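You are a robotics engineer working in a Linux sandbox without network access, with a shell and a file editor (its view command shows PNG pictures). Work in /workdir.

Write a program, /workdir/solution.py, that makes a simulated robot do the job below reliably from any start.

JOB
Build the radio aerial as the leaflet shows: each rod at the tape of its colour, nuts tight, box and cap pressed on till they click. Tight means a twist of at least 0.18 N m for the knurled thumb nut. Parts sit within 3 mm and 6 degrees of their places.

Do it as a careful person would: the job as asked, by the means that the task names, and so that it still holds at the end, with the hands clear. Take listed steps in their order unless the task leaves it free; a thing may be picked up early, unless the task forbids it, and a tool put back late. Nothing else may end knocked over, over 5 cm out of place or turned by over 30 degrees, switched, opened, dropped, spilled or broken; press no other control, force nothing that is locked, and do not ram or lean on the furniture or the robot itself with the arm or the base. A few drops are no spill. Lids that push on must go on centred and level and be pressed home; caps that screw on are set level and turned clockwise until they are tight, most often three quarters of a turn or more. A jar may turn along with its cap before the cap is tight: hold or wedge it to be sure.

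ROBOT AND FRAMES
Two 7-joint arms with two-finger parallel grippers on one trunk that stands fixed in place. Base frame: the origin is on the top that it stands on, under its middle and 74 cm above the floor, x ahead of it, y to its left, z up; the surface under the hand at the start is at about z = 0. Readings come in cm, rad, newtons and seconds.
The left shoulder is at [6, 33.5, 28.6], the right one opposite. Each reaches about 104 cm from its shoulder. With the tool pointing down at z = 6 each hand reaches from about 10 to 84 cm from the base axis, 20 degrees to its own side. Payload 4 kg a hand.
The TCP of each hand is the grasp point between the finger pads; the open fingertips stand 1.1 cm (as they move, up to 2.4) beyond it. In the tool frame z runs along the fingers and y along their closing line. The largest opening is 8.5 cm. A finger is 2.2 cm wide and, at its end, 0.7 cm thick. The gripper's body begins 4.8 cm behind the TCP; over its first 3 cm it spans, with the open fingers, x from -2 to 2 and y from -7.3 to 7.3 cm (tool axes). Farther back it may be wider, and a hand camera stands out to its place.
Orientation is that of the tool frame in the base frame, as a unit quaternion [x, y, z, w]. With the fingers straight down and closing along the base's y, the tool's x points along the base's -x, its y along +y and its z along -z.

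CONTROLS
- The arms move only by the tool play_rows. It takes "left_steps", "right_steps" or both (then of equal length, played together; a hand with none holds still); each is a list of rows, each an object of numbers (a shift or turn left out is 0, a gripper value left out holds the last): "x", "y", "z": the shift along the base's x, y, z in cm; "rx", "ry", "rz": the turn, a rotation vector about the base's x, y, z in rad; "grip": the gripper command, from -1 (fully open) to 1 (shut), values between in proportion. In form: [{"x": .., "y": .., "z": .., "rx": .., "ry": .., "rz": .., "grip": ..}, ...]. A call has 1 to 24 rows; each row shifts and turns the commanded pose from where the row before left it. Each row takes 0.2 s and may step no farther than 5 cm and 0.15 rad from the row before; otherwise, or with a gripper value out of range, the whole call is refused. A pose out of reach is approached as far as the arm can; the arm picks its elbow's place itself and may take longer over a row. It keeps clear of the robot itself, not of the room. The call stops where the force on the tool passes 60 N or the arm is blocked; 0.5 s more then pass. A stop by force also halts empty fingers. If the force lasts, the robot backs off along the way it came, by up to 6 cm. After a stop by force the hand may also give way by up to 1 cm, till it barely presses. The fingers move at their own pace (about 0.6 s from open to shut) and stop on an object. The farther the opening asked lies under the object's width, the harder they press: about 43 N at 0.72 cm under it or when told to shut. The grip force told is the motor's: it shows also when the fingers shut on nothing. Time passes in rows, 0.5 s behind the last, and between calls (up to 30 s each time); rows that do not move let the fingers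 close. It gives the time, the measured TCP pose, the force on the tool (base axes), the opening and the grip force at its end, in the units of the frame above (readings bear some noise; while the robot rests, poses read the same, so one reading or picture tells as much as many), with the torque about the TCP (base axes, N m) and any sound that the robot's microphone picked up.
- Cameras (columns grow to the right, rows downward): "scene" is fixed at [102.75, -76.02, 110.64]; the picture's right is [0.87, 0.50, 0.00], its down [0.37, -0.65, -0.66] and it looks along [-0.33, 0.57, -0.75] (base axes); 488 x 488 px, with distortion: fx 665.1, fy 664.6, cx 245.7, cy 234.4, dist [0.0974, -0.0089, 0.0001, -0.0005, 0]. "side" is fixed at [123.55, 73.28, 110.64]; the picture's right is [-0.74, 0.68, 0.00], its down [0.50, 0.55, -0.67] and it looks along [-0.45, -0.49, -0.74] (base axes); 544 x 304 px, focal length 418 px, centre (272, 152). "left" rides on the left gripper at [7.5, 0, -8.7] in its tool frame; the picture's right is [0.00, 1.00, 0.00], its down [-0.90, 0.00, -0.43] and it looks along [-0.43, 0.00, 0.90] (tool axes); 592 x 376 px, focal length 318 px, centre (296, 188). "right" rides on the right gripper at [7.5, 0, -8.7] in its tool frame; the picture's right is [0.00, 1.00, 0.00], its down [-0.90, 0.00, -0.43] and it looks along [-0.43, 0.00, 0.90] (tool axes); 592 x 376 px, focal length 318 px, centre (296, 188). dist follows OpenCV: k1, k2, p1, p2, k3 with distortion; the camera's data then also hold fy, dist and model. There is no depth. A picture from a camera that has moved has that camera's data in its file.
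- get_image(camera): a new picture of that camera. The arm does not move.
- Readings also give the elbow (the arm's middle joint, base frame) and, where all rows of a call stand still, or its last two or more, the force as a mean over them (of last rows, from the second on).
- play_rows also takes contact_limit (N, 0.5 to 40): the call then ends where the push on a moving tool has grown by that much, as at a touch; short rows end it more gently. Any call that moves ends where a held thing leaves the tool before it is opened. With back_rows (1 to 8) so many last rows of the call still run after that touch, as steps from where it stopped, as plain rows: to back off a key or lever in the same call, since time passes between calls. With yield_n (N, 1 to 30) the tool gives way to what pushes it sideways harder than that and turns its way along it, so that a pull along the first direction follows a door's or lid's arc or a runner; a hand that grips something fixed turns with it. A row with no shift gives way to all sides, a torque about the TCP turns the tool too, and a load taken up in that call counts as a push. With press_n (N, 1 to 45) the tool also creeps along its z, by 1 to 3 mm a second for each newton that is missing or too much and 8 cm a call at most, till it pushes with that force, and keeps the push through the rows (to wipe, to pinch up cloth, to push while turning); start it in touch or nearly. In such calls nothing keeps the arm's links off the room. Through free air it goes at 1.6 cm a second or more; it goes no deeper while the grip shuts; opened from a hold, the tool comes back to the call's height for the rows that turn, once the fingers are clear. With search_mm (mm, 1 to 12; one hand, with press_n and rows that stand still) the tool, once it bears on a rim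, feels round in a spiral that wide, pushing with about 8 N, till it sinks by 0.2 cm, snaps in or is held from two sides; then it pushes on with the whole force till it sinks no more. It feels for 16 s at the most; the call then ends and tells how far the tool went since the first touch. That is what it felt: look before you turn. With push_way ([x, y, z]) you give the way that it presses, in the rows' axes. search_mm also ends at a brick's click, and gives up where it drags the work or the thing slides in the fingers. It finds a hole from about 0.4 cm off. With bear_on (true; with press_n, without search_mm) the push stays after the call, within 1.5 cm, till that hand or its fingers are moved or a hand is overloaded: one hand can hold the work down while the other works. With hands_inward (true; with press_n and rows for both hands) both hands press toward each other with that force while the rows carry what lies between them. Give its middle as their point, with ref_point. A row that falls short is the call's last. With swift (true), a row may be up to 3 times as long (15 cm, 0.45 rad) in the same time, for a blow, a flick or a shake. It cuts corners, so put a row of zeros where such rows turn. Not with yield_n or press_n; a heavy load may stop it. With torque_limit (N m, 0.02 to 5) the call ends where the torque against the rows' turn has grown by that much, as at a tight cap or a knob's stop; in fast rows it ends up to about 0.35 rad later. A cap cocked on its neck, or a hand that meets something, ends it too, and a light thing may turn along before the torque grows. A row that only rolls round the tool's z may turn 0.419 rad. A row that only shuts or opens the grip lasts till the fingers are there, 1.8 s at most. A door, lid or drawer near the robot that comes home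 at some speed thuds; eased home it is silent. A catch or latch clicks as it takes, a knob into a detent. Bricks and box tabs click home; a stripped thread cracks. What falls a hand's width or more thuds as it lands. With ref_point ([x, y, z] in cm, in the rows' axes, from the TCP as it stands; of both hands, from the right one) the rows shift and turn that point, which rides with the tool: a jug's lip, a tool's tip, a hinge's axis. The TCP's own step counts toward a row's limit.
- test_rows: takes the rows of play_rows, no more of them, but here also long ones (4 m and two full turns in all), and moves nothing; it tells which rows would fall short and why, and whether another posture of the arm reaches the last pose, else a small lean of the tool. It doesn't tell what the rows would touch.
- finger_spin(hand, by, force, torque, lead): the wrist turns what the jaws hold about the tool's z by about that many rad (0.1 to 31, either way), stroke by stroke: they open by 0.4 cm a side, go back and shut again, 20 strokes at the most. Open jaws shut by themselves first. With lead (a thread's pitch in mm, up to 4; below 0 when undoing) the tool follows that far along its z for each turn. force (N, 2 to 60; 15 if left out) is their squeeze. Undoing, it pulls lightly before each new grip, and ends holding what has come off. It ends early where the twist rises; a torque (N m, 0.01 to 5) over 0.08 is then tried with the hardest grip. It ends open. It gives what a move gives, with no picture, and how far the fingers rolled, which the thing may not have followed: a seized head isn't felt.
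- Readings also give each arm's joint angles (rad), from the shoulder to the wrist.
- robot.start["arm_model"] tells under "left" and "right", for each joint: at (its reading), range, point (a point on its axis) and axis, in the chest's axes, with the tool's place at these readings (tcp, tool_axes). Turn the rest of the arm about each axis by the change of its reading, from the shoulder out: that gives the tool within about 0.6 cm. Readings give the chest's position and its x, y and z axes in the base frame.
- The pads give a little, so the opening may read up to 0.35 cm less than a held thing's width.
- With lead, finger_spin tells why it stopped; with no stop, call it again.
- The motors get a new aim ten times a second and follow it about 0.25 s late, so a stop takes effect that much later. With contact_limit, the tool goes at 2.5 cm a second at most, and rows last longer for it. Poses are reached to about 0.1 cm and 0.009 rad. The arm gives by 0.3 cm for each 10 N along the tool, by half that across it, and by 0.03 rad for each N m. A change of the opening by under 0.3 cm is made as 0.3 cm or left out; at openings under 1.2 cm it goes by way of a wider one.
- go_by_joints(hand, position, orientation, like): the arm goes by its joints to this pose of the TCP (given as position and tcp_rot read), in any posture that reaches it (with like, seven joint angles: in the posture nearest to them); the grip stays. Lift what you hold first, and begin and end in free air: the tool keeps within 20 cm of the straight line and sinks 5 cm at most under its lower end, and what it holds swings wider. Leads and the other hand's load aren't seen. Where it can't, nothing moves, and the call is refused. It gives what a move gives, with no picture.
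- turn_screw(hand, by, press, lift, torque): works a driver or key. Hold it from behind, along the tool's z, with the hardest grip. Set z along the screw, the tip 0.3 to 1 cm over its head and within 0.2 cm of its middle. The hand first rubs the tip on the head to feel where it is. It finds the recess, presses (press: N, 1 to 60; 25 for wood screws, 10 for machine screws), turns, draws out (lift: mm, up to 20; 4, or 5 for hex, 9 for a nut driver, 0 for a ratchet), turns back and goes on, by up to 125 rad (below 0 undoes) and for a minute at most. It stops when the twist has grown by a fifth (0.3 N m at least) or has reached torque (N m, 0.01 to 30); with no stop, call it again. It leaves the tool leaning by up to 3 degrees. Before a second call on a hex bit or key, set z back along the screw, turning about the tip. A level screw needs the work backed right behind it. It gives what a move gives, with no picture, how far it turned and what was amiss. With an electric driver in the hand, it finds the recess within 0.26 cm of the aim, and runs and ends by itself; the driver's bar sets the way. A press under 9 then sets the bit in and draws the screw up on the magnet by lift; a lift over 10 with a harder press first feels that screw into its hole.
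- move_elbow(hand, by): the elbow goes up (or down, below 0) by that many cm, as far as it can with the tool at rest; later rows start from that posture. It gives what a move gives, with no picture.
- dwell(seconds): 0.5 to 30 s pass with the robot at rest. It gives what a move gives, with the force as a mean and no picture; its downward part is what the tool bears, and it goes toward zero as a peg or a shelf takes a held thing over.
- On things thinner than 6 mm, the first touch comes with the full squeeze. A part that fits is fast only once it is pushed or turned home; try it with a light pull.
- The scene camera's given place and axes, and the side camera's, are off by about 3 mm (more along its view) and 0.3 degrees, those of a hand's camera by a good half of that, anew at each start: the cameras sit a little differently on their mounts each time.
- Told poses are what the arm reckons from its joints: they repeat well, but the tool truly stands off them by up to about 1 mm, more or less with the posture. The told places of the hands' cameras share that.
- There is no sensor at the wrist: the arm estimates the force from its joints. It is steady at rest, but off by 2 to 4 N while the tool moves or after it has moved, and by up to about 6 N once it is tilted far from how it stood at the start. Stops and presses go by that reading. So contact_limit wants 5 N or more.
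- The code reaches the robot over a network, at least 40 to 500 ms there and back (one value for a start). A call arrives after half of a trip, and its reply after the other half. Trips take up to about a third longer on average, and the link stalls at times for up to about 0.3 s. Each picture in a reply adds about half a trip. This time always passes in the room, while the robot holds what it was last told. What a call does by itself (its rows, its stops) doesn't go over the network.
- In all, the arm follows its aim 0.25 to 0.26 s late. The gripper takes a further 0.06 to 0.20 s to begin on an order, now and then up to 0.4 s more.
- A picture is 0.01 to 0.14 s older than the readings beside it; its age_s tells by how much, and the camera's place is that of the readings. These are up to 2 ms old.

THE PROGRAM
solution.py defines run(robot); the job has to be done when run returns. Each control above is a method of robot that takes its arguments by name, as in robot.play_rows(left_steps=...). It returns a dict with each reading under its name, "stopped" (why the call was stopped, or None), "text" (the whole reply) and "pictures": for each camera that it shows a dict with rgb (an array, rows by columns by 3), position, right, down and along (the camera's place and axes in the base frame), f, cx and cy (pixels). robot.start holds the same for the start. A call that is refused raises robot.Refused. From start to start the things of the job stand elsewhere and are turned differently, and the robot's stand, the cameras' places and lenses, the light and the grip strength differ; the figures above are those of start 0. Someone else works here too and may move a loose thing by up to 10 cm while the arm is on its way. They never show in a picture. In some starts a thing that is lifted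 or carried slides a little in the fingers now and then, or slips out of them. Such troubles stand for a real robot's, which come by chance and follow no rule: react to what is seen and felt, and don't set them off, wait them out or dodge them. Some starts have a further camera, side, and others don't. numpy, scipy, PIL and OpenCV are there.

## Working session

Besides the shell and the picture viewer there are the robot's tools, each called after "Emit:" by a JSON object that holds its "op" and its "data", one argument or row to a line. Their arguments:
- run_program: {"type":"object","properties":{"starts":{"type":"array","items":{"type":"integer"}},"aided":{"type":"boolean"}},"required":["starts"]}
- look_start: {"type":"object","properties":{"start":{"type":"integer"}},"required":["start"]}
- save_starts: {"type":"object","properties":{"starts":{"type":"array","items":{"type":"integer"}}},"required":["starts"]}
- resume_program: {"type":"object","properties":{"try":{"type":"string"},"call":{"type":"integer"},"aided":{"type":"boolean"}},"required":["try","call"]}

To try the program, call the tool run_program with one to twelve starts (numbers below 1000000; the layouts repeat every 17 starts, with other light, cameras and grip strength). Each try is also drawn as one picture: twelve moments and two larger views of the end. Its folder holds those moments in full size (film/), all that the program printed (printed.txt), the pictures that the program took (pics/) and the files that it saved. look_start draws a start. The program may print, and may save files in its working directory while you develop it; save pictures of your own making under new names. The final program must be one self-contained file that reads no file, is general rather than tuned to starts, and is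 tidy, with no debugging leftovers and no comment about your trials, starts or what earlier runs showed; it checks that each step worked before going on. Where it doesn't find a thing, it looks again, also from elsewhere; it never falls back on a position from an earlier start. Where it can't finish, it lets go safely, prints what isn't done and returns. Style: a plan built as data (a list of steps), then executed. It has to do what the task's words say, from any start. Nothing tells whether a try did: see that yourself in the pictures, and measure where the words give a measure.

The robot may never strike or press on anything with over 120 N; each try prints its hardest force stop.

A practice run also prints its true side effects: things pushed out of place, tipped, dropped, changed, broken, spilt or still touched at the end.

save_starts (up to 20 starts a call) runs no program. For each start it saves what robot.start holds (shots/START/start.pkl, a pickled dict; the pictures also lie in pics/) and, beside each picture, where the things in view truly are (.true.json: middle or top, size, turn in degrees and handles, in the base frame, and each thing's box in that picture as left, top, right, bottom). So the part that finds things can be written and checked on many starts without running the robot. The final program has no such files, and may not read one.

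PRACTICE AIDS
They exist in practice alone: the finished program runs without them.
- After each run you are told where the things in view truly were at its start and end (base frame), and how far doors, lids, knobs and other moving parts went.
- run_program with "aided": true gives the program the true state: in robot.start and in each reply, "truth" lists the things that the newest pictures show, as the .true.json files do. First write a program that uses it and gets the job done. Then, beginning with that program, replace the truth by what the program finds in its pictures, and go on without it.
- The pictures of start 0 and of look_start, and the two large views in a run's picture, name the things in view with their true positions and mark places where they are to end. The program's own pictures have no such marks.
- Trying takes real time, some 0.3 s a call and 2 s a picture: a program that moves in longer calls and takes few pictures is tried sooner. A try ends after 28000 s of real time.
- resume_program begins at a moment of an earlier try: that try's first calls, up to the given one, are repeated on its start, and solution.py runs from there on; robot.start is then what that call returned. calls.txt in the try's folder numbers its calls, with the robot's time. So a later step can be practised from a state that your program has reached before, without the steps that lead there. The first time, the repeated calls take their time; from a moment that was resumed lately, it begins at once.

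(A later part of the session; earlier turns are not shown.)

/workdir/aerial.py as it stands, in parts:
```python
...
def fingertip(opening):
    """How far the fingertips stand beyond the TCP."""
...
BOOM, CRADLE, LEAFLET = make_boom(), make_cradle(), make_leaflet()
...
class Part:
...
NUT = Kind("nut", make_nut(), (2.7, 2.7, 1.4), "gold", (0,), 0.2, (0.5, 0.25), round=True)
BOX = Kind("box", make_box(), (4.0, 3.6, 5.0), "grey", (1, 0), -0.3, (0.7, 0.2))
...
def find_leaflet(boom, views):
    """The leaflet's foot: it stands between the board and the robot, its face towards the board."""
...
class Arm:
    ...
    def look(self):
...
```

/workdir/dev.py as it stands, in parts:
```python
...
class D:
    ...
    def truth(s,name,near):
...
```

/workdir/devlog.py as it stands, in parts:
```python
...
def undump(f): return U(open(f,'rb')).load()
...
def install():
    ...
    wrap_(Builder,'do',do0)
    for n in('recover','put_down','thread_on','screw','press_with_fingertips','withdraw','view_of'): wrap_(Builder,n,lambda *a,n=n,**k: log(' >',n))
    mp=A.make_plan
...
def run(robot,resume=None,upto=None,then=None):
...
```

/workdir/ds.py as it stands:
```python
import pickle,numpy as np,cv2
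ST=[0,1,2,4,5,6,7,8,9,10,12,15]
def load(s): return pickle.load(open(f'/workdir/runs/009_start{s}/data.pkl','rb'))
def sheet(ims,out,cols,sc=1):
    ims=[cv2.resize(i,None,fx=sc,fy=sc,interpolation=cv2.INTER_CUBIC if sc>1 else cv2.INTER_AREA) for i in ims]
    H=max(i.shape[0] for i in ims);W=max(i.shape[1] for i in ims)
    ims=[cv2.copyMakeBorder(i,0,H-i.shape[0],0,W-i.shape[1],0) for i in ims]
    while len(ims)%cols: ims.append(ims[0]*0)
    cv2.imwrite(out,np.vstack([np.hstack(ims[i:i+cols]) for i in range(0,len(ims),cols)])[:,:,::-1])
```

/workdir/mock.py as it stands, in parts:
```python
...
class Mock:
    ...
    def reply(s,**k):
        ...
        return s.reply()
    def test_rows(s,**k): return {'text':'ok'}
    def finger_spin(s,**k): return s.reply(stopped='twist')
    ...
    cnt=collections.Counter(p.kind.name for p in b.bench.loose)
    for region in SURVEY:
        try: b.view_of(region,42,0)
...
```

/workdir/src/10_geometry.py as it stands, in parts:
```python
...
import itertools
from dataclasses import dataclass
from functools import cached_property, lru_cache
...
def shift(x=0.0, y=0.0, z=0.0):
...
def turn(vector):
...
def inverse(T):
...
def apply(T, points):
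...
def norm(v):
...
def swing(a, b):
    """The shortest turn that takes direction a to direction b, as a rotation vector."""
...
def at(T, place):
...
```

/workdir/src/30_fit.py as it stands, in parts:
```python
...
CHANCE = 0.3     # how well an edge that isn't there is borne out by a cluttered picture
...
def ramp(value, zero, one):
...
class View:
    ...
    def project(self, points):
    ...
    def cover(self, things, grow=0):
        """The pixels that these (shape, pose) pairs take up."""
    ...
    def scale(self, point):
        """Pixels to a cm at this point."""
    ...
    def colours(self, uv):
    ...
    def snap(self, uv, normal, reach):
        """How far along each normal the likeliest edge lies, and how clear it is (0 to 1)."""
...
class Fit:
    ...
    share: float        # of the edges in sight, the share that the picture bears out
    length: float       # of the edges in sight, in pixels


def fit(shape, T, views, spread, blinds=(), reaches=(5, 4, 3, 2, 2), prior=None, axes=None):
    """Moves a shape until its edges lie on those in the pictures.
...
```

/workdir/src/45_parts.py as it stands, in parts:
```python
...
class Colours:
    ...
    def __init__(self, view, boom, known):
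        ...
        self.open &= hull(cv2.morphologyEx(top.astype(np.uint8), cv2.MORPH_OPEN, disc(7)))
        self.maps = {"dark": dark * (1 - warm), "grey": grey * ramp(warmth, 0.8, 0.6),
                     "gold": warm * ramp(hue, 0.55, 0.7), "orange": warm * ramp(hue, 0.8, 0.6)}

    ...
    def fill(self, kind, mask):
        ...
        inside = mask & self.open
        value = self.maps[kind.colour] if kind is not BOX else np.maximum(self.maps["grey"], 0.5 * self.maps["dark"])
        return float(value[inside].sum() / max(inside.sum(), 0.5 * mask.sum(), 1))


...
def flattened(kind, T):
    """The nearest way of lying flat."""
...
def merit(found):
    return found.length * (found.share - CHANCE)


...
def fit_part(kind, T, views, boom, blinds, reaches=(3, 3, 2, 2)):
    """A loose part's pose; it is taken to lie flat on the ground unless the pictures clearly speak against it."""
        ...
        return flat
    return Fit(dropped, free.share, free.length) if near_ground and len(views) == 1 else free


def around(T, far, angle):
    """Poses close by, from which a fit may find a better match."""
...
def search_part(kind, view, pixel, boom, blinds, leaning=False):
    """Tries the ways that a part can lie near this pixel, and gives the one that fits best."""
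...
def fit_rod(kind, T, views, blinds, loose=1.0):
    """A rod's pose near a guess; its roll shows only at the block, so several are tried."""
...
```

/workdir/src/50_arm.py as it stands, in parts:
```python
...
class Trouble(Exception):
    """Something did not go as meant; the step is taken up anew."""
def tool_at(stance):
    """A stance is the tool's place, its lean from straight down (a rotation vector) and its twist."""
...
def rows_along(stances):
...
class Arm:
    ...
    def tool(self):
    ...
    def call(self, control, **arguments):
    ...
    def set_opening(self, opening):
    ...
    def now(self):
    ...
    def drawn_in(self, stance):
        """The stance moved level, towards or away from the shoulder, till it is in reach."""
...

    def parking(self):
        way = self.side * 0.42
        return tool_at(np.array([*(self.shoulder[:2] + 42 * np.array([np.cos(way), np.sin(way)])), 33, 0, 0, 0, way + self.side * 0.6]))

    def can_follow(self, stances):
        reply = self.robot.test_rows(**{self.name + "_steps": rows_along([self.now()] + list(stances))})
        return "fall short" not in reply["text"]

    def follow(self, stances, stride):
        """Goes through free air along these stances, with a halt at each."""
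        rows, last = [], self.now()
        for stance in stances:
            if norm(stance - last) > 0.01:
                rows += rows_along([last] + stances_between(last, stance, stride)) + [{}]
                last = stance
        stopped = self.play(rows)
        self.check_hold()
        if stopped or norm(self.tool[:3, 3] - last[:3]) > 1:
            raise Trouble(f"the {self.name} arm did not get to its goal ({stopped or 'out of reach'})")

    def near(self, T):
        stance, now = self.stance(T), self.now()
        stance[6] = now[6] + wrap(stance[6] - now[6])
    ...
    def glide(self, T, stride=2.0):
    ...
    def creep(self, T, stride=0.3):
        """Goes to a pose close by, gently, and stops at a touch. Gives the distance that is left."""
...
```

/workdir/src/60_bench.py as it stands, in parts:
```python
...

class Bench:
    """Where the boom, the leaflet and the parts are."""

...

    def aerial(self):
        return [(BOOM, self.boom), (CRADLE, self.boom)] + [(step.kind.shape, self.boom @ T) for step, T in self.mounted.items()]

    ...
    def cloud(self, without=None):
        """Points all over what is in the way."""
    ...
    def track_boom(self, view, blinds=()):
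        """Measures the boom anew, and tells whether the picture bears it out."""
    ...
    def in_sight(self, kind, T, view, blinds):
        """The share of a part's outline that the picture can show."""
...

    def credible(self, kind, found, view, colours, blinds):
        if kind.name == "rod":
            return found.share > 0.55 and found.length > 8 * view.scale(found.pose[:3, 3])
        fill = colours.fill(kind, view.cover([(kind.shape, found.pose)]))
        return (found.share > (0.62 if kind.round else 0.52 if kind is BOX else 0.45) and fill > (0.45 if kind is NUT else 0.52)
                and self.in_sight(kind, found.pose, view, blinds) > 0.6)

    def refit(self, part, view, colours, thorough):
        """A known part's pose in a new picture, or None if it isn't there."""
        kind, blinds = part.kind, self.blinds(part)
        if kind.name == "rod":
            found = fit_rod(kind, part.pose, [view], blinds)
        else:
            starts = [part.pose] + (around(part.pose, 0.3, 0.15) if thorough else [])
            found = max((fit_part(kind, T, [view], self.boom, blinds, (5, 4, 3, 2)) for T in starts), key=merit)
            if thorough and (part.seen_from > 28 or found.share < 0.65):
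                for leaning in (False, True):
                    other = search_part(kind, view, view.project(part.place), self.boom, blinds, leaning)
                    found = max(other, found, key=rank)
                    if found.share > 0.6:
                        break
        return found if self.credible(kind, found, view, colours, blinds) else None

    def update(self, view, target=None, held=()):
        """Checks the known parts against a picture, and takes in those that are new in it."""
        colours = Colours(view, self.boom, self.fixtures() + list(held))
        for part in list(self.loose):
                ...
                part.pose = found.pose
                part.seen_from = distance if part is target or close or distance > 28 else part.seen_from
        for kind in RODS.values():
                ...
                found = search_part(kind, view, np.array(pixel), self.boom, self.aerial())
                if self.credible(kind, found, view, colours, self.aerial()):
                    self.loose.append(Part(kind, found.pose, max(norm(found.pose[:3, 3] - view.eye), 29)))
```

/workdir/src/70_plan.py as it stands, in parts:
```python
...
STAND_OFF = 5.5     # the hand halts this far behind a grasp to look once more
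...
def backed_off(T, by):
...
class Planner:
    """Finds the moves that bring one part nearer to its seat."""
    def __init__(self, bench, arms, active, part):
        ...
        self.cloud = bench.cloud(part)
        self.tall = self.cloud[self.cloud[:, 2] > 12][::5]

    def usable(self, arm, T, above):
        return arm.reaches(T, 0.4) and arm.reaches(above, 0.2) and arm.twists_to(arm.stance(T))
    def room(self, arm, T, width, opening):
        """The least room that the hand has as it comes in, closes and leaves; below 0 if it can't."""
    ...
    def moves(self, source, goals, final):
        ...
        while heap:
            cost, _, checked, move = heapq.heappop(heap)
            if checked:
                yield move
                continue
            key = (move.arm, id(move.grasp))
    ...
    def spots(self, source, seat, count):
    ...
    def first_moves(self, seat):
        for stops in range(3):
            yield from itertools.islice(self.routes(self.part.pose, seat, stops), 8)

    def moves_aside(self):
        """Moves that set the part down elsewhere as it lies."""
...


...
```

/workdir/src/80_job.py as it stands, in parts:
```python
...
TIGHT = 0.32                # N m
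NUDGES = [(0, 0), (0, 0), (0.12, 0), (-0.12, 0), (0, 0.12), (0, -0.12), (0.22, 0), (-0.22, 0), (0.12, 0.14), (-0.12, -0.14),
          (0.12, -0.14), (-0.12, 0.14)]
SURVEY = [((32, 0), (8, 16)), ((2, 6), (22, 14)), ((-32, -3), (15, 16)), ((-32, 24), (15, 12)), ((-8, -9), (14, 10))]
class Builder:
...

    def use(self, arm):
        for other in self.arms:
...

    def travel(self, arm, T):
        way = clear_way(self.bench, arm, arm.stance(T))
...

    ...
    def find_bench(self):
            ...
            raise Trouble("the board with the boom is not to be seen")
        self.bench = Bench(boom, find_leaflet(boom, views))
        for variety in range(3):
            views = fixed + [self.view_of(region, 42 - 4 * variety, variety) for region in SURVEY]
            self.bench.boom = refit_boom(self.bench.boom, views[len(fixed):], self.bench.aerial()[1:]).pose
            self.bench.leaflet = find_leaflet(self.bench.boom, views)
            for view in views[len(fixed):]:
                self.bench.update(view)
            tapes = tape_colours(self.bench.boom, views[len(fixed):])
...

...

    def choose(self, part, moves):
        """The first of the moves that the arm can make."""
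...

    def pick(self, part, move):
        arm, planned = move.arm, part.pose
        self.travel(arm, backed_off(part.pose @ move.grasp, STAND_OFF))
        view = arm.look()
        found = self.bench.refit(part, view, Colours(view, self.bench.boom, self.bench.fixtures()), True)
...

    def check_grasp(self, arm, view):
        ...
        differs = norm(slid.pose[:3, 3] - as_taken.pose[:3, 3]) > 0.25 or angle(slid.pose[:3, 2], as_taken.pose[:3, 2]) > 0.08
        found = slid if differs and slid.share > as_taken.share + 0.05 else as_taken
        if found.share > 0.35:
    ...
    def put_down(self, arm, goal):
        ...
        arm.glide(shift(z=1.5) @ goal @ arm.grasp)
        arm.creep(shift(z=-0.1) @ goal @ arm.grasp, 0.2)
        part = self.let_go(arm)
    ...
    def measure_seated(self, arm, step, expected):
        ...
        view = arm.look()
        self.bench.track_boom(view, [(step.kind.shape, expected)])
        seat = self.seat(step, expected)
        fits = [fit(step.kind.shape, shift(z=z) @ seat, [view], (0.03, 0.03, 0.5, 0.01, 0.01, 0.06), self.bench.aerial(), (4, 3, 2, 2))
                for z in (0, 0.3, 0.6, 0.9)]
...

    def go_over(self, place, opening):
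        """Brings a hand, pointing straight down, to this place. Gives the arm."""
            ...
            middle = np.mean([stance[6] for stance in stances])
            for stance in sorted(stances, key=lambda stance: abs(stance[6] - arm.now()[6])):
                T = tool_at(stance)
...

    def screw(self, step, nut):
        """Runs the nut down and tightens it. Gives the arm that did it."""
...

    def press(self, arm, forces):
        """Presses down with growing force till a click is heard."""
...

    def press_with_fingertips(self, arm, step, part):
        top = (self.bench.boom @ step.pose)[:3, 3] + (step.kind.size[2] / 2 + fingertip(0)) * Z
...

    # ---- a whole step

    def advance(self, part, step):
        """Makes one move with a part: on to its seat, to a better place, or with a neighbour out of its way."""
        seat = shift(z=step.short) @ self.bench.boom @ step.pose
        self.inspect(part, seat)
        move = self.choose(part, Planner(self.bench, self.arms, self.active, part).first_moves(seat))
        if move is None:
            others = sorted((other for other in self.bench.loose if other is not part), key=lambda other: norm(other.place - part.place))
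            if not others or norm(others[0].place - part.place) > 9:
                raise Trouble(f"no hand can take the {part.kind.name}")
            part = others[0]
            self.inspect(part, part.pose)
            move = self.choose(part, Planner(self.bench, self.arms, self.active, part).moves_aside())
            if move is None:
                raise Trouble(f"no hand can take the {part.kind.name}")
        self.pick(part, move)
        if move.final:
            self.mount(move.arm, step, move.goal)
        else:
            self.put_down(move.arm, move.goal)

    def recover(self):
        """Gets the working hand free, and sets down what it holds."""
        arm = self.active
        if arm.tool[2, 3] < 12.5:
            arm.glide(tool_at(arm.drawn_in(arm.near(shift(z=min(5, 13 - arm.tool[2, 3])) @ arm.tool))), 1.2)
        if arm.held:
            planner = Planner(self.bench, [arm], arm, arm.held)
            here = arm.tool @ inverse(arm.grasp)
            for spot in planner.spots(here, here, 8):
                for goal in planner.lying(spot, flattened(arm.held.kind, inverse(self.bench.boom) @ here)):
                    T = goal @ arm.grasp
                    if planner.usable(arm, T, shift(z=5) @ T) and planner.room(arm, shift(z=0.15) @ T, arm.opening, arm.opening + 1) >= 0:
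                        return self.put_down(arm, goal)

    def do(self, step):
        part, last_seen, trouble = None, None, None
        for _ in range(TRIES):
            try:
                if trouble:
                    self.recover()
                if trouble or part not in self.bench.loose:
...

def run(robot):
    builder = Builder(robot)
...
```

View /workdir/view/a.png

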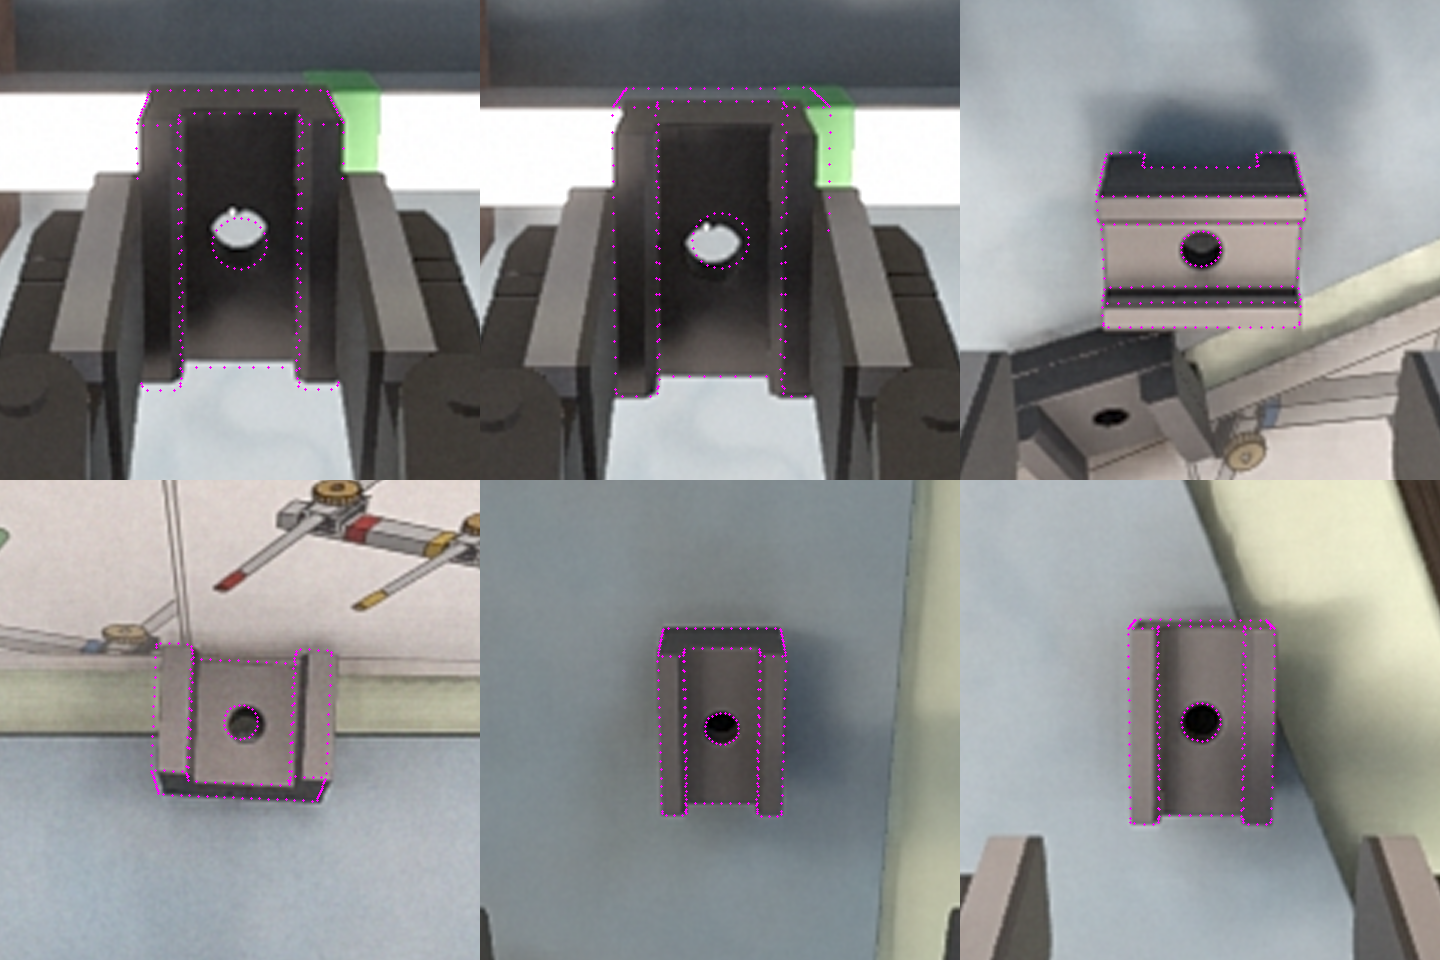

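```bash
cd /workdir && cat > d.py <<'E'
from st import *
s0=pickle.load(open('runs/011_start3/st/start.pkl','rb'))
print(s0['arm_model']['right']); print(s0['chest position'], s0['right_joint angles'])
for run,s in((11,3),(11,0)):
  for f in sorted(glob.glob(f'runs/{run:03d}_start{s}/st/*look.pkl'))[:18:2]:
    st=undump(f); r=st['readings']; print(s,st['n'],np.array(r['right_position']),np.array(r['right_joint angles']),r['right_elbow'])
E
python3 d.py; ./L 11 3 175 190 c | cut -c1-260 | head -8;  grep test_rows runs/011_start0/log.txt | cut -c1-200 | head -5
```

```text
{'at': [2.08951, -0.75608, 1.37497, 1.78652, 0.74037, 1.54566, 2.33001], 'range': [[-3.05433, 3.05433], [-2.19911, 2.19911], [-3.05433, 3.05433], [0.03491, 2.53073], [-3.05433, 3.05433], [-2.04204, 2.04204], [-3.05433, 3.05433]], 'point': [[6.0, -33.0, -12.83], [6.47, -32.73, 0.0], [14.18, -44.95, 15.31], [21.0, -57.15, 31.04], [35.06, -41.76, 30.95], [42.37, -34.09, 30.68], [42.38, -34.1, 13.93]], 'axis': [[0.0, 0.0, 1.0], [-0.8684, -0.4958, 0.0], [-0.3402, 0.5958, -0.7275], [-0.5228, 0.5233, 0.6729], [-0.6907, -0.7227, 0.0253], [-0.7229, 0.6909, -0.0018], [-0.0012, 0.0014, 1.0]], 'slides': [False, False, False, False, False, False, False], 'tcp': [42.39, -34.12, -0.27], 'tool_axes': [[-1.0, 0.0036, -0.0012], [0.0036, 1.0, -0.0014], [0.0012, -0.0014, -1.0]]}
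[-0.01, -0.0, 28.58] [2.089, -0.756, 1.375, 1.787, 0.74, 1.546, 2.33]
3 4 [ 44.76 -49.97  32.98] [ 1.857 -0.66   1.607  1.489  0.66   1.616  1.918] [14.31, -56.9, 62.2]
3 10 [ 44.76 -49.98  32.99] [ 1.855 -0.66   1.607  1.489  0.66   1.616  1.918] [14.31, -56.9, 62.2]
3 16 [ 44.76 -49.97  32.99] [ 1.857 -0.66   1.607  1.489  0.66   1.616  1.916] [14.31, -56.9, 62.2]
3 24 [ 62.69 -36.27   9.5 ] [ 2.456 -1.084  1.904  1.59   1.229  1.182  2.185] [35.4, -55.3, 48.8]
3 38 [ 48.11 -14.2   11.45] [ 2.909 -0.803  2.145  1.761  0.775  1.026  0.503] [35.4, -38.39, 58.21]
3 46 [ 33.82 -25.28   9.95] [ 2.532 -0.572  2.023  2.337  0.841  0.712  0.541] [25.1, -44.59, 64.28]
3 61 [48.14 -4.14 11.92] [ 3.049 -1.15   1.705  1.585  1.154  1.438  1.709] [44.1, -35.29, 46.3]
3 87 [ 59.53 -17.75   9.39] [ 2.798 -1.264  1.691  1.421  1.246  1.497  2.295] [44.01, -45.3, 41.9]
3 101 [ 60.   -10.28  12.96] [ 2.983 -1.216  1.71   1.248  1.192  1.555  2.08 ] [45.0, -37.9, 43.68]
0 4 [ 44.05 -50.65  33.08] [-0.764  0.297 -0.447  1.463  0.126  1.41   2.436] [14.29, -41.7, 68.91]
0 10 [ 44.03 -50.67  33.08] [-0.764  0.295 -0.447  1.463  0.126  1.41   2.436] [14.21, -41.71, 68.9]
0 16 [ 44.06 -50.65  33.08] [-0.764  0.297 -0.447  1.463  0.127  1.41   2.436] [14.31, -41.7, 68.9]
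0 24 [ 59.32 -37.56   9.13] [-0.475  0.86  -0.424  1.391  0.04   1.014  1.827] [33.9, -48.0, 56.2]
0 39 [58.03 -9.1  11.8 ] [ 0.119  0.883 -0.63   1.279  0.527  1.14   2.356] [38.11, -29.81, 55.58]
0 47 [ 73.62 -21.41   9.33] [ 0.012  1.194 -0.632  0.627  0.583  1.435  3.03 ] [45.02, -33.21, 44.38]
0 61 [58.01  0.92 11.32] [ 0.457  0.929 -0.272  1.052  0.234  1.189  0.864] [36.43, -18.71, 53.91]
0 69 [71.79 -9.92  9.64] [ 0.126  1.03  -0.304  0.934  0.059  1.038  0.892] [41.8, -29.0, 50.42]
0 81 [56.86 13.07 11.6 ] [ 0.955  0.913  0.237  1.115  0.08   0.901 -0.871] [25.7, -6.09, 54.19]
 175  335.7 TROUBLE no hand can take the saddle @ advance < do < g
 175  335.7  > recover
 177  345.6    . play_r r 2  p [60.14 -9.76 13.77] F [-1.3, -1.9, 0.7] w 6.0 q7 -1.759  
 179  345.6    . test_rows right hand would fall short: row 1 (row 1: joint 1, 7 at its end (1 is at the shoulder); short by 0.4 cm and 1.1 rad; another posture of the arm reaches the last pose)
 180  345.6    . test_rows right hand would fall short: row 1 (row 1: joint 1, 7 at its end (1 is at the shoulder); short by 1.9 cm and 1.065 rad; another posture of the arm reaches the last pose)
 181  345.6    . test_rows right hand would fall short: row 1 (row 1: joint 1, 7 at its end (1 is at the shoulder); short by 0.9 cm and 1.047 rad; another posture of the arm reaches the last pose)
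 182  345.6    . test_rows right hand would fall short: row 1 (row 1: joint 1, 7 at its end (1 is at the shoulder); short by 0.3 cm and 0.576 rad; another posture of the arm reaches the last pose)
 183  345.6    . test_rows right hand would fall short: row 1 (row 1: joint 1, 7 at its end (1 is at the shoulder); short by 0.5 cm and 1.623 rad; another posture of the arm reaches the last pose)
 194  339.8    . test_rows right hand would fall short: row 1 (row 1: joint 7 at its end (1 is at the shoulder); short by 0.3 cm and 0.244 rad; another posture of the arm reaches the last pose)
```

```bash
cd /workdir && cat > d.py <<'E'
import pickle,numpy as np
np.set_printoptions(precision=2,suppress=True,linewidth=200)
for s in range(17):
    d=pickle.load(open(f'shots/{s}/start.pkl','rb'))
    print(s,*[x for h in('left','right') for x in (np.round(d[h+'_position']).astype(int),np.array(d[h+'_joint angles']))],d['chest position'][2])
print(d['arm_model']['left'])
E
python3 d.py
```

```text
0 [44 14 32] [-0.05  0.36 -0.75  1.47  0.25  1.41  2.44] [ 42 -19  32] [-0.27  0.28 -0.84  1.59  0.21  1.37  2.55] 28.58
1 [46 -4 38] [ 0.73  0.58 -0.04  0.83  0.02  1.73  2.39] [ 51 -49  30] [ 0.23  0.5   0.95  1.38 -0.41  1.45 -2.44] 28.57
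2 [49 24 29] [-0.52  0.63 -1.27  1.49  0.6   1.46  2.38] [ 43 -15  30] [-0.05  0.34 -0.68  1.54  0.21  1.34  2.49] 28.59
3 [46  5 38] [ 0.51  0.42 -0.17  1.1   0.07  1.62  2.48] [ 42 -34  28] [ 2.09 -0.76  1.38  1.79  0.74  1.55  2.33] 28.58
4 [45 10 28] [ 0.19  0.42 -0.52  1.47  0.21  1.31  2.41] [ 49 -39  33] [ 0.65  0.49  1.28  1.48 -0.47  1.51 -2.52] 28.59
5 [46  2 38] [ 0.58  0.48 -0.13  1.01  0.06  1.65  2.44] [ 39 -38  35] [ 1.87 -0.63  1.27  1.7   0.6   1.64  2.53] 28.58
6 [44 15 27] [ 0.    0.36 -0.63  1.61  0.23  1.24  2.47] [ 43 -17  31] [-0.17  0.32 -0.79  1.55  0.23  1.36  2.5 ] 28.58
7 [54  7 30] [ 0.3   0.62 -0.42  1.06  0.24  1.5   2.48] [ 50 -45  35] [ 0.41  0.49  1.13  1.34 -0.44  1.58 -2.47] 28.57
8 [40 23 32] [-0.75  0.51 -1.55  1.68  0.51  1.46  2.28] [ 42 -18  34] [-0.26  0.29 -0.85  1.53  0.22  1.42  2.54] 28.58
9 [39 24 31] [ 2.33 -0.72  1.29  1.76  0.69  1.61  2.04] [ 43 -16  31] [-0.15  0.34 -0.79  1.56  0.25  1.35  2.47] 28.58
10 [44 14 33] [ 0.01  0.34 -0.65  1.44  0.2   1.44  2.48] [ 43 -17  31] [-0.16  0.33 -0.79  1.57  0.24  1.34  2.48] 28.59
11 [36 11 37] [ 0.3   0.16 -0.4   1.49  0.07  1.5   2.44] [ 48 -32  31] [-0.74  0.58 -1.32  1.48  0.56  1.5   2.58] 28.59
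12 [44 15 31] [-0.1   0.36 -0.78  1.5   0.26  1.38  2.44] [ 50 -34  24] [-0.7   0.62 -1.14  1.59  0.58  1.31  2.62] 28.58
13 [45 11 27] [ 0.15  0.4  -0.52  1.52  0.2   1.27  2.44] [ 46 -30  35] [-0.76  0.54 -1.43  1.45  0.53  1.6   2.52] 28.57
14 [43 15 32] [-0.27  0.43 -1.05  1.51  0.37  1.42  2.34] [ 40 -22  35] [-0.65  0.34 -1.3   1.57  0.33  1.48  2.47] 28.6
15 [43 16 27] [-0.13  0.36 -0.75  1.65  0.26  1.23  2.47] [ 42 -19  34] [-0.25  0.27 -0.81  1.52  0.19  1.43  2.57] 28.57
16 [42 19 27] [-0.16  0.3  -0.69  1.71  0.2   1.21  2.56] [ 47 -27  32] [-0.65  0.58 -1.35  1.48  0.57  1.53  2.44] 28.58
{'at': [-0.15848, 0.29967, -0.69307, 1.70501, 0.20316, 1.20986, 2.55726], 'range': [[-3.05433, 3.05433], [-2.19911, 2.19911], [-3.05433, 3.05433], [0.03491, 2.53073], [-3.05433, 3.05433], [-2.04204, 2.04204], [-3.05433, 3.05433]], 'point': [[6.0, 33.0, -12.83], [5.92, 33.53, 0.0], [11.95, 35.14, 20.1], [17.78, 35.58, 40.32], [33.73, 24.27, 33.09], [41.99, 18.78, 29.35], [41.98, 18.77, 12.6]], 'axis': [[0.0, 0.0, -1.0], [-0.1579, 0.9875, 0.0], [0.2916, 0.0466, 0.9554], [0.4812, 0.8561, -0.1886], [0.7803, -0.5164, -0.3529], [0.5519, 0.8339, 0.0001], [0.0003, -0.0001, -1.0]], 'slides': [False, False, False, False, False, False, False], 'tcp': [41.99, 18.77, -1.6], 'tool_axes': [[-1.0, 0.0003, -0.0003], [0.0003, 1.0, -0.0001], [0.0003, -0.0001, -1.0]]}
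```

Emit:
{"op": "save_starts", "data": {
  "starts": [17,20,37,54,22,39]
}}

```text
shots/17: start.pkl, pics/000_scene.true.json, pics/000_right.true.json, pics/000_left.true.json, pics/000_side.true.json
shots/20: start.pkl, pics/000_scene.true.json, pics/000_right.true.json, pics/000_left.true.json, pics/000_side.true.json
shots/37: start.pkl, pics/000_scene.true.json, pics/000_right.true.json, pics/000_left.true.json, pics/000_side.true.json
shots/54: start.pkl, pics/000_scene.true.json, pics/000_right.true.json, pics/000_left.true.json, pics/000_side.true.json
shots/22: start.pkl, pics/000_scene.true.json, pics/000_right.true.json, pics/000_left.true.json, pics/000_side.true.json
shots/39: start.pkl, pics/000_scene.true.json, pics/000_right.true.json, pics/000_left.true.json, pics/000_side.true.json
```

```bash
cd /workdir && cat > d.py <<'E'
import pickle,numpy as np,truth
np.set_printoptions(precision=2,suppress=True,linewidth=200)
for s in (0,17,3,20,37,54,5,22,39):
    d=pickle.load(open(f'shots/{s}/start.pkl','rb'))
    print(s,*[x for h in('left','right') for x in (np.round(d[h+'_position']).astype(int),np.array(d[h+'_joint angles']))],list(d['pictures'])[2:],[ (t['centre'],t['tilt']) for t in truth.things(s) if 'box' in t['name']])
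E
python3 d.py
```

```text
0 [44 14 32] [-0.05  0.36 -0.75  1.47  0.25  1.41  2.44] [ 42 -19  32] [-0.27  0.28 -0.84  1.59  0.21  1.37  2.55] ['left', 'side'] [([53.0, -31.5, 3.4], 0)]
17 [42 20 34] [-0.04  0.2  -0.5   1.55  0.1   1.42  2.68] [ 40 -22  36] [-0.65  0.34 -1.31  1.54  0.33  1.52  2.48] ['left', 'side'] [([53.0, -31.5, 3.4], 0)]
3 [46  5 38] [ 0.51  0.42 -0.17  1.1   0.07  1.62  2.48] [ 42 -34  28] [ 2.09 -0.76  1.38  1.79  0.74  1.55  2.33] ['left', 'side'] [([43.0, -36.5, 3.4], 0)]
20 [45  7 38] [ 0.42  0.4  -0.27  1.14  0.1   1.61  2.48] [ 53 -37  27] [ 0.54  0.54  1.02  1.49 -0.46  1.37 -2.63] ['left', 'side'] [([43.0, -36.5, 3.4], 0)]
37 [44 12 27] [ 0.13  0.4  -0.54  1.53  0.21  1.27  2.44] [ 35 -30  36] [ 1.91 -0.56  1.11  1.76  0.5   1.65  2.31] ['left', 'side'] [([43.0, -36.5, 3.4], 0)]
54 [45  7 38] [ 0.42  0.41 -0.28  1.14  0.11  1.61  2.47] [ 52 -40  32] [ 0.45  0.51  1.03  1.37 -0.43  1.5  -2.6 ] ['left', 'side'] [([43.0, -36.5, 3.4], 0)]
5 [46  2 38] [ 0.58  0.48 -0.13  1.01  0.06  1.65  2.44] [ 39 -38  35] [ 1.87 -0.63  1.27  1.7   0.6   1.64  2.53] ['left', 'side'] [([38.9, -39.3, 2.7], 90)]
22 [54  4 30] [ 0.4   0.66 -0.32  0.95  0.19  1.55  2.48] [ 44 -32  31] [-0.87  0.65 -1.58  1.61  0.66  1.54  2.41] ['left', 'side'] [([38.9, -39.3, 2.7], 90)]
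39 [46  5 38] [ 0.5   0.44 -0.21  1.09  0.09  1.63  2.46] [ 37 -27  35] [ 2.07 -0.53  1.26  1.73  0.5   1.58  2.3 ] ['left', 'side'] [([38.9, -39.3, 2.7], 90)]
```

```bash
cd /workdir && cat > ed.py <<'E'
def sub(p,a,b,n=1):
    p='/workdir/src/'+p; s=open(p).read(); assert s.count(a)>=1,(p,a); assert n==0 or s.count(a)==1,('ambiguous',a); open(p,'w').write(s.replace(a,b))
def between(p,a,b,new):
    p='/workdir/src/'+p; s=open(p).read(); i=s.index(a); j=s.index(b,i+1) if b else len(s); open(p,'w').write(s[:i]+new+s[j:])
E
python3 - <<'E'
from ed import *
# ---- fits
sub('30_fit.py','''    length: float       # of the edges in sight, in pixels
''','''    length: float       # of the edges in sight, in pixels
    odds: float = 1.0   # how likely such a pose is in itself
''')
sub('45_parts.py','''    return found.length * (found.share - CHANCE)
''','''    return found.length * (found.share - CHANCE) * found.odds
''')
sub('45_parts.py','''    return Fit(dropped, free.share, free.length) if near_ground and len(views) == 1 else free
''','''    return Fit(dropped, free.share, free.length) if near_ground else Fit(free.pose, free.share, free.length, 0.6)
''')
sub('45_parts.py','''        self.maps = {"dark": dark * (1 - warm), "grey": grey * ramp(warmth, 0.8, 0.6),
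''','''        dark, grey = dark * (1 - warm), grey * ramp(warmth, 0.8, 0.6)
        self.maps = {"dark": np.maximum(dark, 0.7 * grey), "grey": np.maximum(grey, 0.5 * dark),     # both shine or lie in shade
''')
sub('45_parts.py','''        value = self.maps[kind.colour] if kind is not BOX else np.maximum(self.maps["grey"], 0.5 * self.maps["dark"])
        return float(value[inside].sum() / max(inside.sum(), 0.5 * mask.sum(), 1))''','''        return float(self.maps[kind.colour][inside].sum() / max(inside.sum(), 0.5 * mask.sum(), 1))''')
between('60_bench.py','    def credible(','    def update(','''    def credible(self, kind, found, view, colours, blinds):
        """Whether a part's edges and its colour together bear out a fit."""
        if kind.name == "rod":
            return found.share > 0.55 and found.length > 8 * view.scale(found.pose[:3, 3])
        least = 0.6 if kind.round else 0.5 if kind is BOX else 0.43
        fill = colours.fill(kind, view.cover([(kind.shape, found.pose)]))
        return (found.share > least and fill > 0.25 and found.share + 0.7 * fill > least + 0.42
                and self.in_sight(kind, found.pose, view, blinds) > 0.6)

    def refit(self, part, view, colours, thorough):
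        """A known part's pose in a new picture, or None if it isn't there."""
        kind, blinds = part.kind, self.blinds(part)
        if kind.name == "rod":
            found = fit_rod(kind, part.pose, [view], blinds)
        else:
            starts = [part.pose] + (around(part.pose, 0.3, 0.15) if thorough else [])
            found = max((fit_part(kind, T, [view], self.boom, blinds, (5, 4, 3, 2)) for T in starts), key=merit)
            if thorough and (part.seen_from > CLOSE or found.share < 0.5):
                for leaning in (False, True):
                    other = search_part(kind, view, view.project(part.place), self.boom, blinds, leaning)
                    found = max(other, found, key=rank)
                    if found.share > 0.6:
                        break
        return found if self.credible(kind, found, view, colours, blinds) else None

''')
sub('60_bench.py','''class Bench:
''','''CLOSE = 28      # a look from nearer than this tells for sure how a part lies


class Bench:
''')
sub('60_bench.py','part.seen_from > 28\n','part.seen_from > CLOSE\n')
sub('60_bench.py','distance > 28 else','distance > CLOSE else')
sub('60_bench.py','''                if self.credible(kind, found, view, colours, self.aerial()):
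                    self.loose.append(Part(kind, found.pose, max(norm(found.pose[:3, 3] - view.eye), 29)))''',
'''                place = found.pose[:3, 3]
                if self.credible(kind, found, view, colours, self.aerial()) and all(norm(place - part.place) > 1.4 for part in self.loose):
                    self.loose.append(Part(kind, found.pose, max(norm(place - view.eye), CLOSE + 1)))''')
# ---- arm
between('50_arm.py','    def parking(self)','    def follow(','''    def parking(self):
        way = self.side * 0.42
        return tool_at(np.array([*(self.shoulder[:2] + 42 * np.array([np.cos(way), np.sin(way)])), 38, 0, 0, 0, way + self.side * 1.4]))

    @property
    def contorted(self):
        joints = self.readings[self.name + "_joint angles"]
        return joints[1] < 0 or abs(joints[2]) > 1.6

    def straighten(self):
        """At the parking place, takes the usual posture with the elbow up."""
        T = self.parking()
        self.call("go_by_joints", hand=self.name, position=T[:3, 3].tolist(), like=[-0.42, 0.3, 0, 1.3, 0, 1.5, np.pi - 1.4],
                  orientation=Rotation.from_matrix(T[:3, :3]).as_quat().tolist())

    def can_follow(self, stances):
        path = [self.now()]
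        for stance in stances:
            path += list(np.linspace(path[-1], stance, 2 + int(abs(stance[6] - path[-1][6]) / 2))[1:])
        return "fall short" not in self.robot.test_rows(**{self.name + "_steps": rows_along(path)})["text"]

''')
# ---- planner
sub('70_plan.py','''        self.tall = self.cloud[self.cloud[:, 2] > 12][::5]
''','''        self.tall = self.cloud[self.cloud[:, 2] > 12][::5]
        self.refusals = Counter()       # by arm and finality: the moves that the arm turned out not to reach
''')
sub('70_plan.py','''            cost, _, checked, move = heapq.heappop(heap)
            if checked:''','''            cost, _, checked, move = heapq.heappop(heap)
            if self.refusals[move.arm, final] >= (5 if final else 12):
                continue
            if checked:''')
sub('70_plan.py','yield from itertools.islice(self.routes(self.part.pose, seat, stops), 8)','yield from self.routes(self.part.pose, seat, stops)')
sub('10_geometry.py','from dataclasses import','from collections import Counter\nfrom dataclasses import')
# ---- job
between('80_job.py','    def use(self','    def travel(','''    def park(self, arm):
        if norm(arm.tool[:3, 3] - arm.parking()[:3, 3]) > 3:
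            self.travel(arm, arm.parking())
        if arm.contorted:
            arm.straighten()

    def use(self, arm):
        """Gets the other arm out of this one's way."""
        for other in self.arms:
            if other is not arm:
                self.park(other)
        self.active = arm

''')
sub('80_job.py','''        self.bench = Bench(boom, find_leaflet(boom, views))
''','''        self.bench = Bench(boom, find_leaflet(boom, views))
        for arm in self.arms:
            here = arm.now()
            arm.follow([arm.drawn_in(np.array([*here[:2], max(here[2], 34), *here[3:]]))], 4.5)
        self.use(None)
        fixed = self.fixed_views()
''')
between('80_job.py','    def choose(self','    def pick(','''    def choose(self, planner, moves):
        """The first of the moves that the arm can make."""
        for move in moves:
            pick, put = planner.part.pose @ move.grasp, move.goal @ move.grasp
            self.use(move.arm)
            if self.can_go(move.arm, [backed_off(pick, STAND_OFF), pick, shift(z=4) @ pick, shift(z=5) @ put, put]):
                return move
            planner.refusals[move.arm, move.final] += 1
        return None

''')
sub('80_job.py','''        arm, planned = move.arm, part.pose
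''','''        arm, planned = move.arm, part.pose
        arm.set_opening(move.opening)
''')
sub('80_job.py','''        found = slid if differs and slid.share > as_taken.share + 0.05 else as_taken''','''        found = slid if differs and slid.share > max(as_taken.share + 0.15, 0.55) else as_taken''')
sub('80_job.py','arm.creep(shift(z=-0.1) @ goal @ arm.grasp, 0.2)','arm.creep(shift(z=-0.25) @ goal @ arm.grasp, 0.2)')
sub('80_job.py','''NUDGES = [(0, 0), (0, 0), (0.12, 0), (-0.12, 0), (0, 0.12), (0, -0.12), (0.22, 0), (-0.22, 0), (0.12, 0.14), (-0.12, -0.14),
          (0.12, -0.14), (-0.12, 0.14)]''','''NUDGES = [(0, 0), (0, 0), (0.13, 0), (-0.13, 0), (0, 0.12), (0, -0.12), (0.25, 0), (-0.25, 0)]''')
between('80_job.py','    def screw(self','    def press(self','''    def screw(self, step):
        """Runs the nut down and tightens it."""
        arm, local = self.look_over(step, 4.0)
        grip = (NUT.hold - NUT.depths[0] + fingertip(NUT.size[0])) * Z
        T = at(turn(swing(arm.tool[:3, 2], -Z)) @ arm.tool, apply(self.bench.boom, (step.seat[0], 0, local[2, 3])) + grip)
        for level in (1.5, 0.4, 0):
            arm.creep(shift(z=level) @ T, 0.4)
        for _ in range(5):
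            stopped = arm.call("finger_spin", hand=arm.name, by=31.0, torque=TIGHT, lead=1.0)
            if stopped:
                break
        arm.set_opening(4.0)
        arm.glide(shift(z=4.5) @ arm.tool)
        if "twist" not in (stopped or "") or self.look_over(step, 4.0)[1][2, 3] > step.seat[1] + 0.25:
            raise Trouble("the nut does not tighten")

''')
sub('80_job.py','''    def screw(self, step):''','''    def look_over(self, step, opening):
        """Brings a hand over a mounted part and measures it. Gives the arm, and the part's pose in the boom's frame."""
        expected = self.bench.boom @ self.bench.mounted[step]
        for twist in (0, 1.2, -1.2):
            arm = self.go_over(expected[:3, 3] + (step.kind.size[2] / 2 + 6) * Z, opening, twist)
            local = self.measure_seated(arm, step, expected)
            if local is not None:
                return arm, local
        del self.bench.mounted[step]
        raise Trouble(f"the {step.kind.name} is not on its post")

    def screw(self, step):''')
sub('80_job.py','def go_over(self, place, opening):','def go_over(self, place, opening, twist):')
sub('80_job.py','abs(stance[6] - arm.now()[6])):','abs(stance[6] - arm.now()[6] - twist)):')
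between('80_job.py','    def press_with_fingertips(','    # ---- a whole step','''    def snap(self, step):
        """Presses a part home with the shut fingertips."""
        arm, local = self.look_over(step, 4.0)
        top = apply(self.bench.boom, (step.seat[0], 0, step.kind.shape.bounds[1][2] + step.seat[1]))
        T = at(turn(swing(arm.tool[:3, 2], -Z)) @ arm.tool, top + fingertip(0) * Z)
        arm.set_opening(0)
        arm.glide(shift(z=2) @ T)
        arm.creep(T, 0.2)
        clicked = self.press(arm, (25, 35, 45))
        arm.glide(shift(z=3) @ arm.tool)
        if not clicked:
            raise Trouble(f"the {step.kind.name} does not click")

    def mount(self, arm, step, goal):
        """Sets the held part on its post. Tells whether that finishes the step."""
        self.thread_on(arm, step, goal)
        arm.sounds.clear()
        clicked = step.fasten == "snap" and self.press(arm, (14, 20, 26))
        part = self.let_go(arm)
        self.bench.mounted[step] = inverse(self.bench.boom) @ self.seat(step, part.pose)
        arm.glide(backed_off(arm.tool, 4.5))
        if step.fasten:
            return clicked
        local = self.measure_seated(arm, step, part.pose)
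        if local is None or local[2, 3] > step.seat[1] + 0.3:
            _, local = self.look_over(step, 4.0)
        if local[2, 3] > step.seat[1] + 0.3:
            del self.bench.mounted[step]
            self.bench.loose.append(Part(step.kind, self.bench.boom @ local, 21))
            raise Trouble(f"the {part.kind.name} does not sit as it should")
        self.bench.mounted[step] = at(flattened(step.kind, local), step.pose[:3, 3])
        return True

''')
between('80_job.py','    def advance(self','def run(robot)','''    def advance(self, part, step):
        """Makes one move: the part to its seat or to a better place, or a neighbour out of its way. Tells whether the step is done."""
        seat = shift(z=step.short) @ self.bench.boom @ step.pose
        self.inspect(part, seat)
        planner = Planner(self.bench, self.arms, self.active, part)
        move = self.choose(planner, planner.first_moves(seat))
        others = [other for other in self.bench.loose if other is not part and norm(other.place - part.place) < 9]
        if move is None and others and part.failures:
            part = min(others, key=lambda other: norm(other.place - part.place))
            self.inspect(part, part.pose)
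            planner = Planner(self.bench, self.arms, self.active, part)
            move = self.choose(planner, planner.moves_aside())
        if move is None:
            raise Trouble(f"no hand can take the {part.kind.name}")
        self.pick(part, move)
        if move.final:
            return self.mount(move.arm, step, move.goal)
        self.put_down(move.arm, move.goal)
        return False

    def recover(self):
        """Gets the working hand free, and sets down what it holds."""
        arm = self.active
        if arm.tool[2, 3] < 12.5:
            arm.glide(tool_at(arm.drawn_in(arm.near(shift(z=min(5, 13 - arm.tool[2, 3])) @ arm.tool))), 1.2)
        if arm.held:
            planner = Planner(self.bench, [arm], arm, arm.held)
            for goal in itertools.islice(planner.resting_places(arm), 12):
                if self.can_go(arm, [shift(z=5) @ goal @ arm.grasp, goal @ arm.grasp]):
                    return self.put_down(arm, goal)
            raise Trouble(f"there is no place to set the {arm.held.kind.name} down")
        if arm.contorted:
            self.park(arm)

    def do(self, step):
        part, last_seen, trouble = None, None, None
        for _ in range(TRIES):
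            try:
                if trouble:
                    self.recover()
                if step in self.bench.mounted:
                    return getattr(self, step.fasten)(step)
                if trouble or part not in self.bench.loose:
                    part = self.find(step.kind, last_seen)
                trouble = None
                if self.advance(part, step):
                    return
            except (Trouble, self.robot.Refused) as error:
                trouble = error
                if part is not None:
                    part.failures, part.seen_from = part.failures + 1, CLOSE + 1
                    last_seen = part.place if part in self.bench.loose else self.active.tool[:3, 3]
        raise LookupError(str(trouble))

    def withdraw(self):
        """Sets down what is held and takes both hands clear of the aerial."""
        for act in (self.recover, lambda: self.use(None)):
            try:
                act()
            except (Trouble, self.robot.Refused) as error:
                print(f"While withdrawing: {error}.")


''')
sub('70_plan.py','''    def moves_aside(self):''','''    def resting_places(self, arm):
        """Poses on the board in which the arm can set down the part that it holds."""
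        here = arm.tool @ inverse(arm.grasp)
        for spot in self.spots(here, here, 8):
            goals = self.lying(spot, flattened(self.part.kind, inverse(self.bench.boom) @ here))
            for goal in sorted(goals, key=lambda goal: abs(arm.stance(goal @ arm.grasp)[6] - arm.now()[6])):
                T = shift(z=0.8) @ goal @ arm.grasp
                if self.usable(arm, T, shift(z=4) @ T) and self.room(arm, T, arm.opening, arm.opening + 1) >= 0:
                    yield goal

    def moves_aside(self):''')
sub('80_job.py','''        self.bench.track_boom(view, [(step.kind.shape, expected)])
        seat = self.seat(step, expected)
        fits = [fit(step.kind.shape, shift(z=z) @ seat, [view], (0.03, 0.03, 0.5, 0.01, 0.01, 0.06), self.bench.aerial(), (4, 3, 2, 2))''',
'''        self.bench.track_boom(view)
        seat, blinds = self.seat(step, expected), self.bench.aerial(without=step)
        fits = [fit(step.kind.shape, shift(z=z) @ seat, [view], (0.03, 0.03, 0.5, 0.01, 0.01, 0.06), blinds, (4, 3, 2, 2))''')
sub('60_bench.py','''    def aerial(self):
        return [(BOOM, self.boom), (CRADLE, self.boom)] + [(step.kind.shape, self.boom @ T) for step, T in self.mounted.items()]''',
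'''    def aerial(self, without=None):
        return [(BOOM, self.boom), (CRADLE, self.boom)] + [(step.kind.shape, self.boom @ T) for step, T in self.mounted.items()
                                                           if step is not without]''')
E
sed -i "s/'press_with_fingertips'/'snap'/" devlog.py
python3 - <<'E'
s=open('/workdir/mock.py').read()
s=s.replace("    def test_rows(","""    def go_by_joints(s,hand,position,orientation,like):
        s.T[hand]=pose(Rotation.from_quat(orientation).as_matrix(),position); s.r[hand+'_joint angles']=list(like); return s.reply()
    def test_rows(""").replace("    for region in SURVEY:","    b.use(None); b.active=b.arms[0]\n    for region in SURVEY:")
open('/workdir/mock.py','w').write(s)
E
grep -n "self.active" src/*.py | head -30
```

```text
src/70_plan.py:44:        self.bench, self.arms, self.active, self.part = bench, arms, active, part
src/70_plan.py:72:            cost += 1.5 * tilt(pick @ DOWN) + 0.06 * abs(start[6] - arm.now()[6]) + 0.3 * (arm is not self.active)
src/80_job.py:42:        self.active = self.arms[0]
src/80_job.py:58:        self.active = arm
src/80_job.py:71:        for arm, T in itertools.islice(outlooks(self.bench, self.arms, liked or self.active, points, distance, variety), 12):
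src/80_job.py:142:                                                arm is self.active))
src/80_job.py:274:        for arm in sorted(self.arms, key=lambda arm: arm is not self.active):
src/80_job.py:360:        planner = Planner(self.bench, self.arms, self.active, part)
src/80_job.py:366:            planner = Planner(self.bench, self.arms, self.active, part)
src/80_job.py:378:        arm = self.active
src/80_job.py:407:                    last_seen = part.place if part in self.bench.loose else self.active.tool[:3, 3]
```

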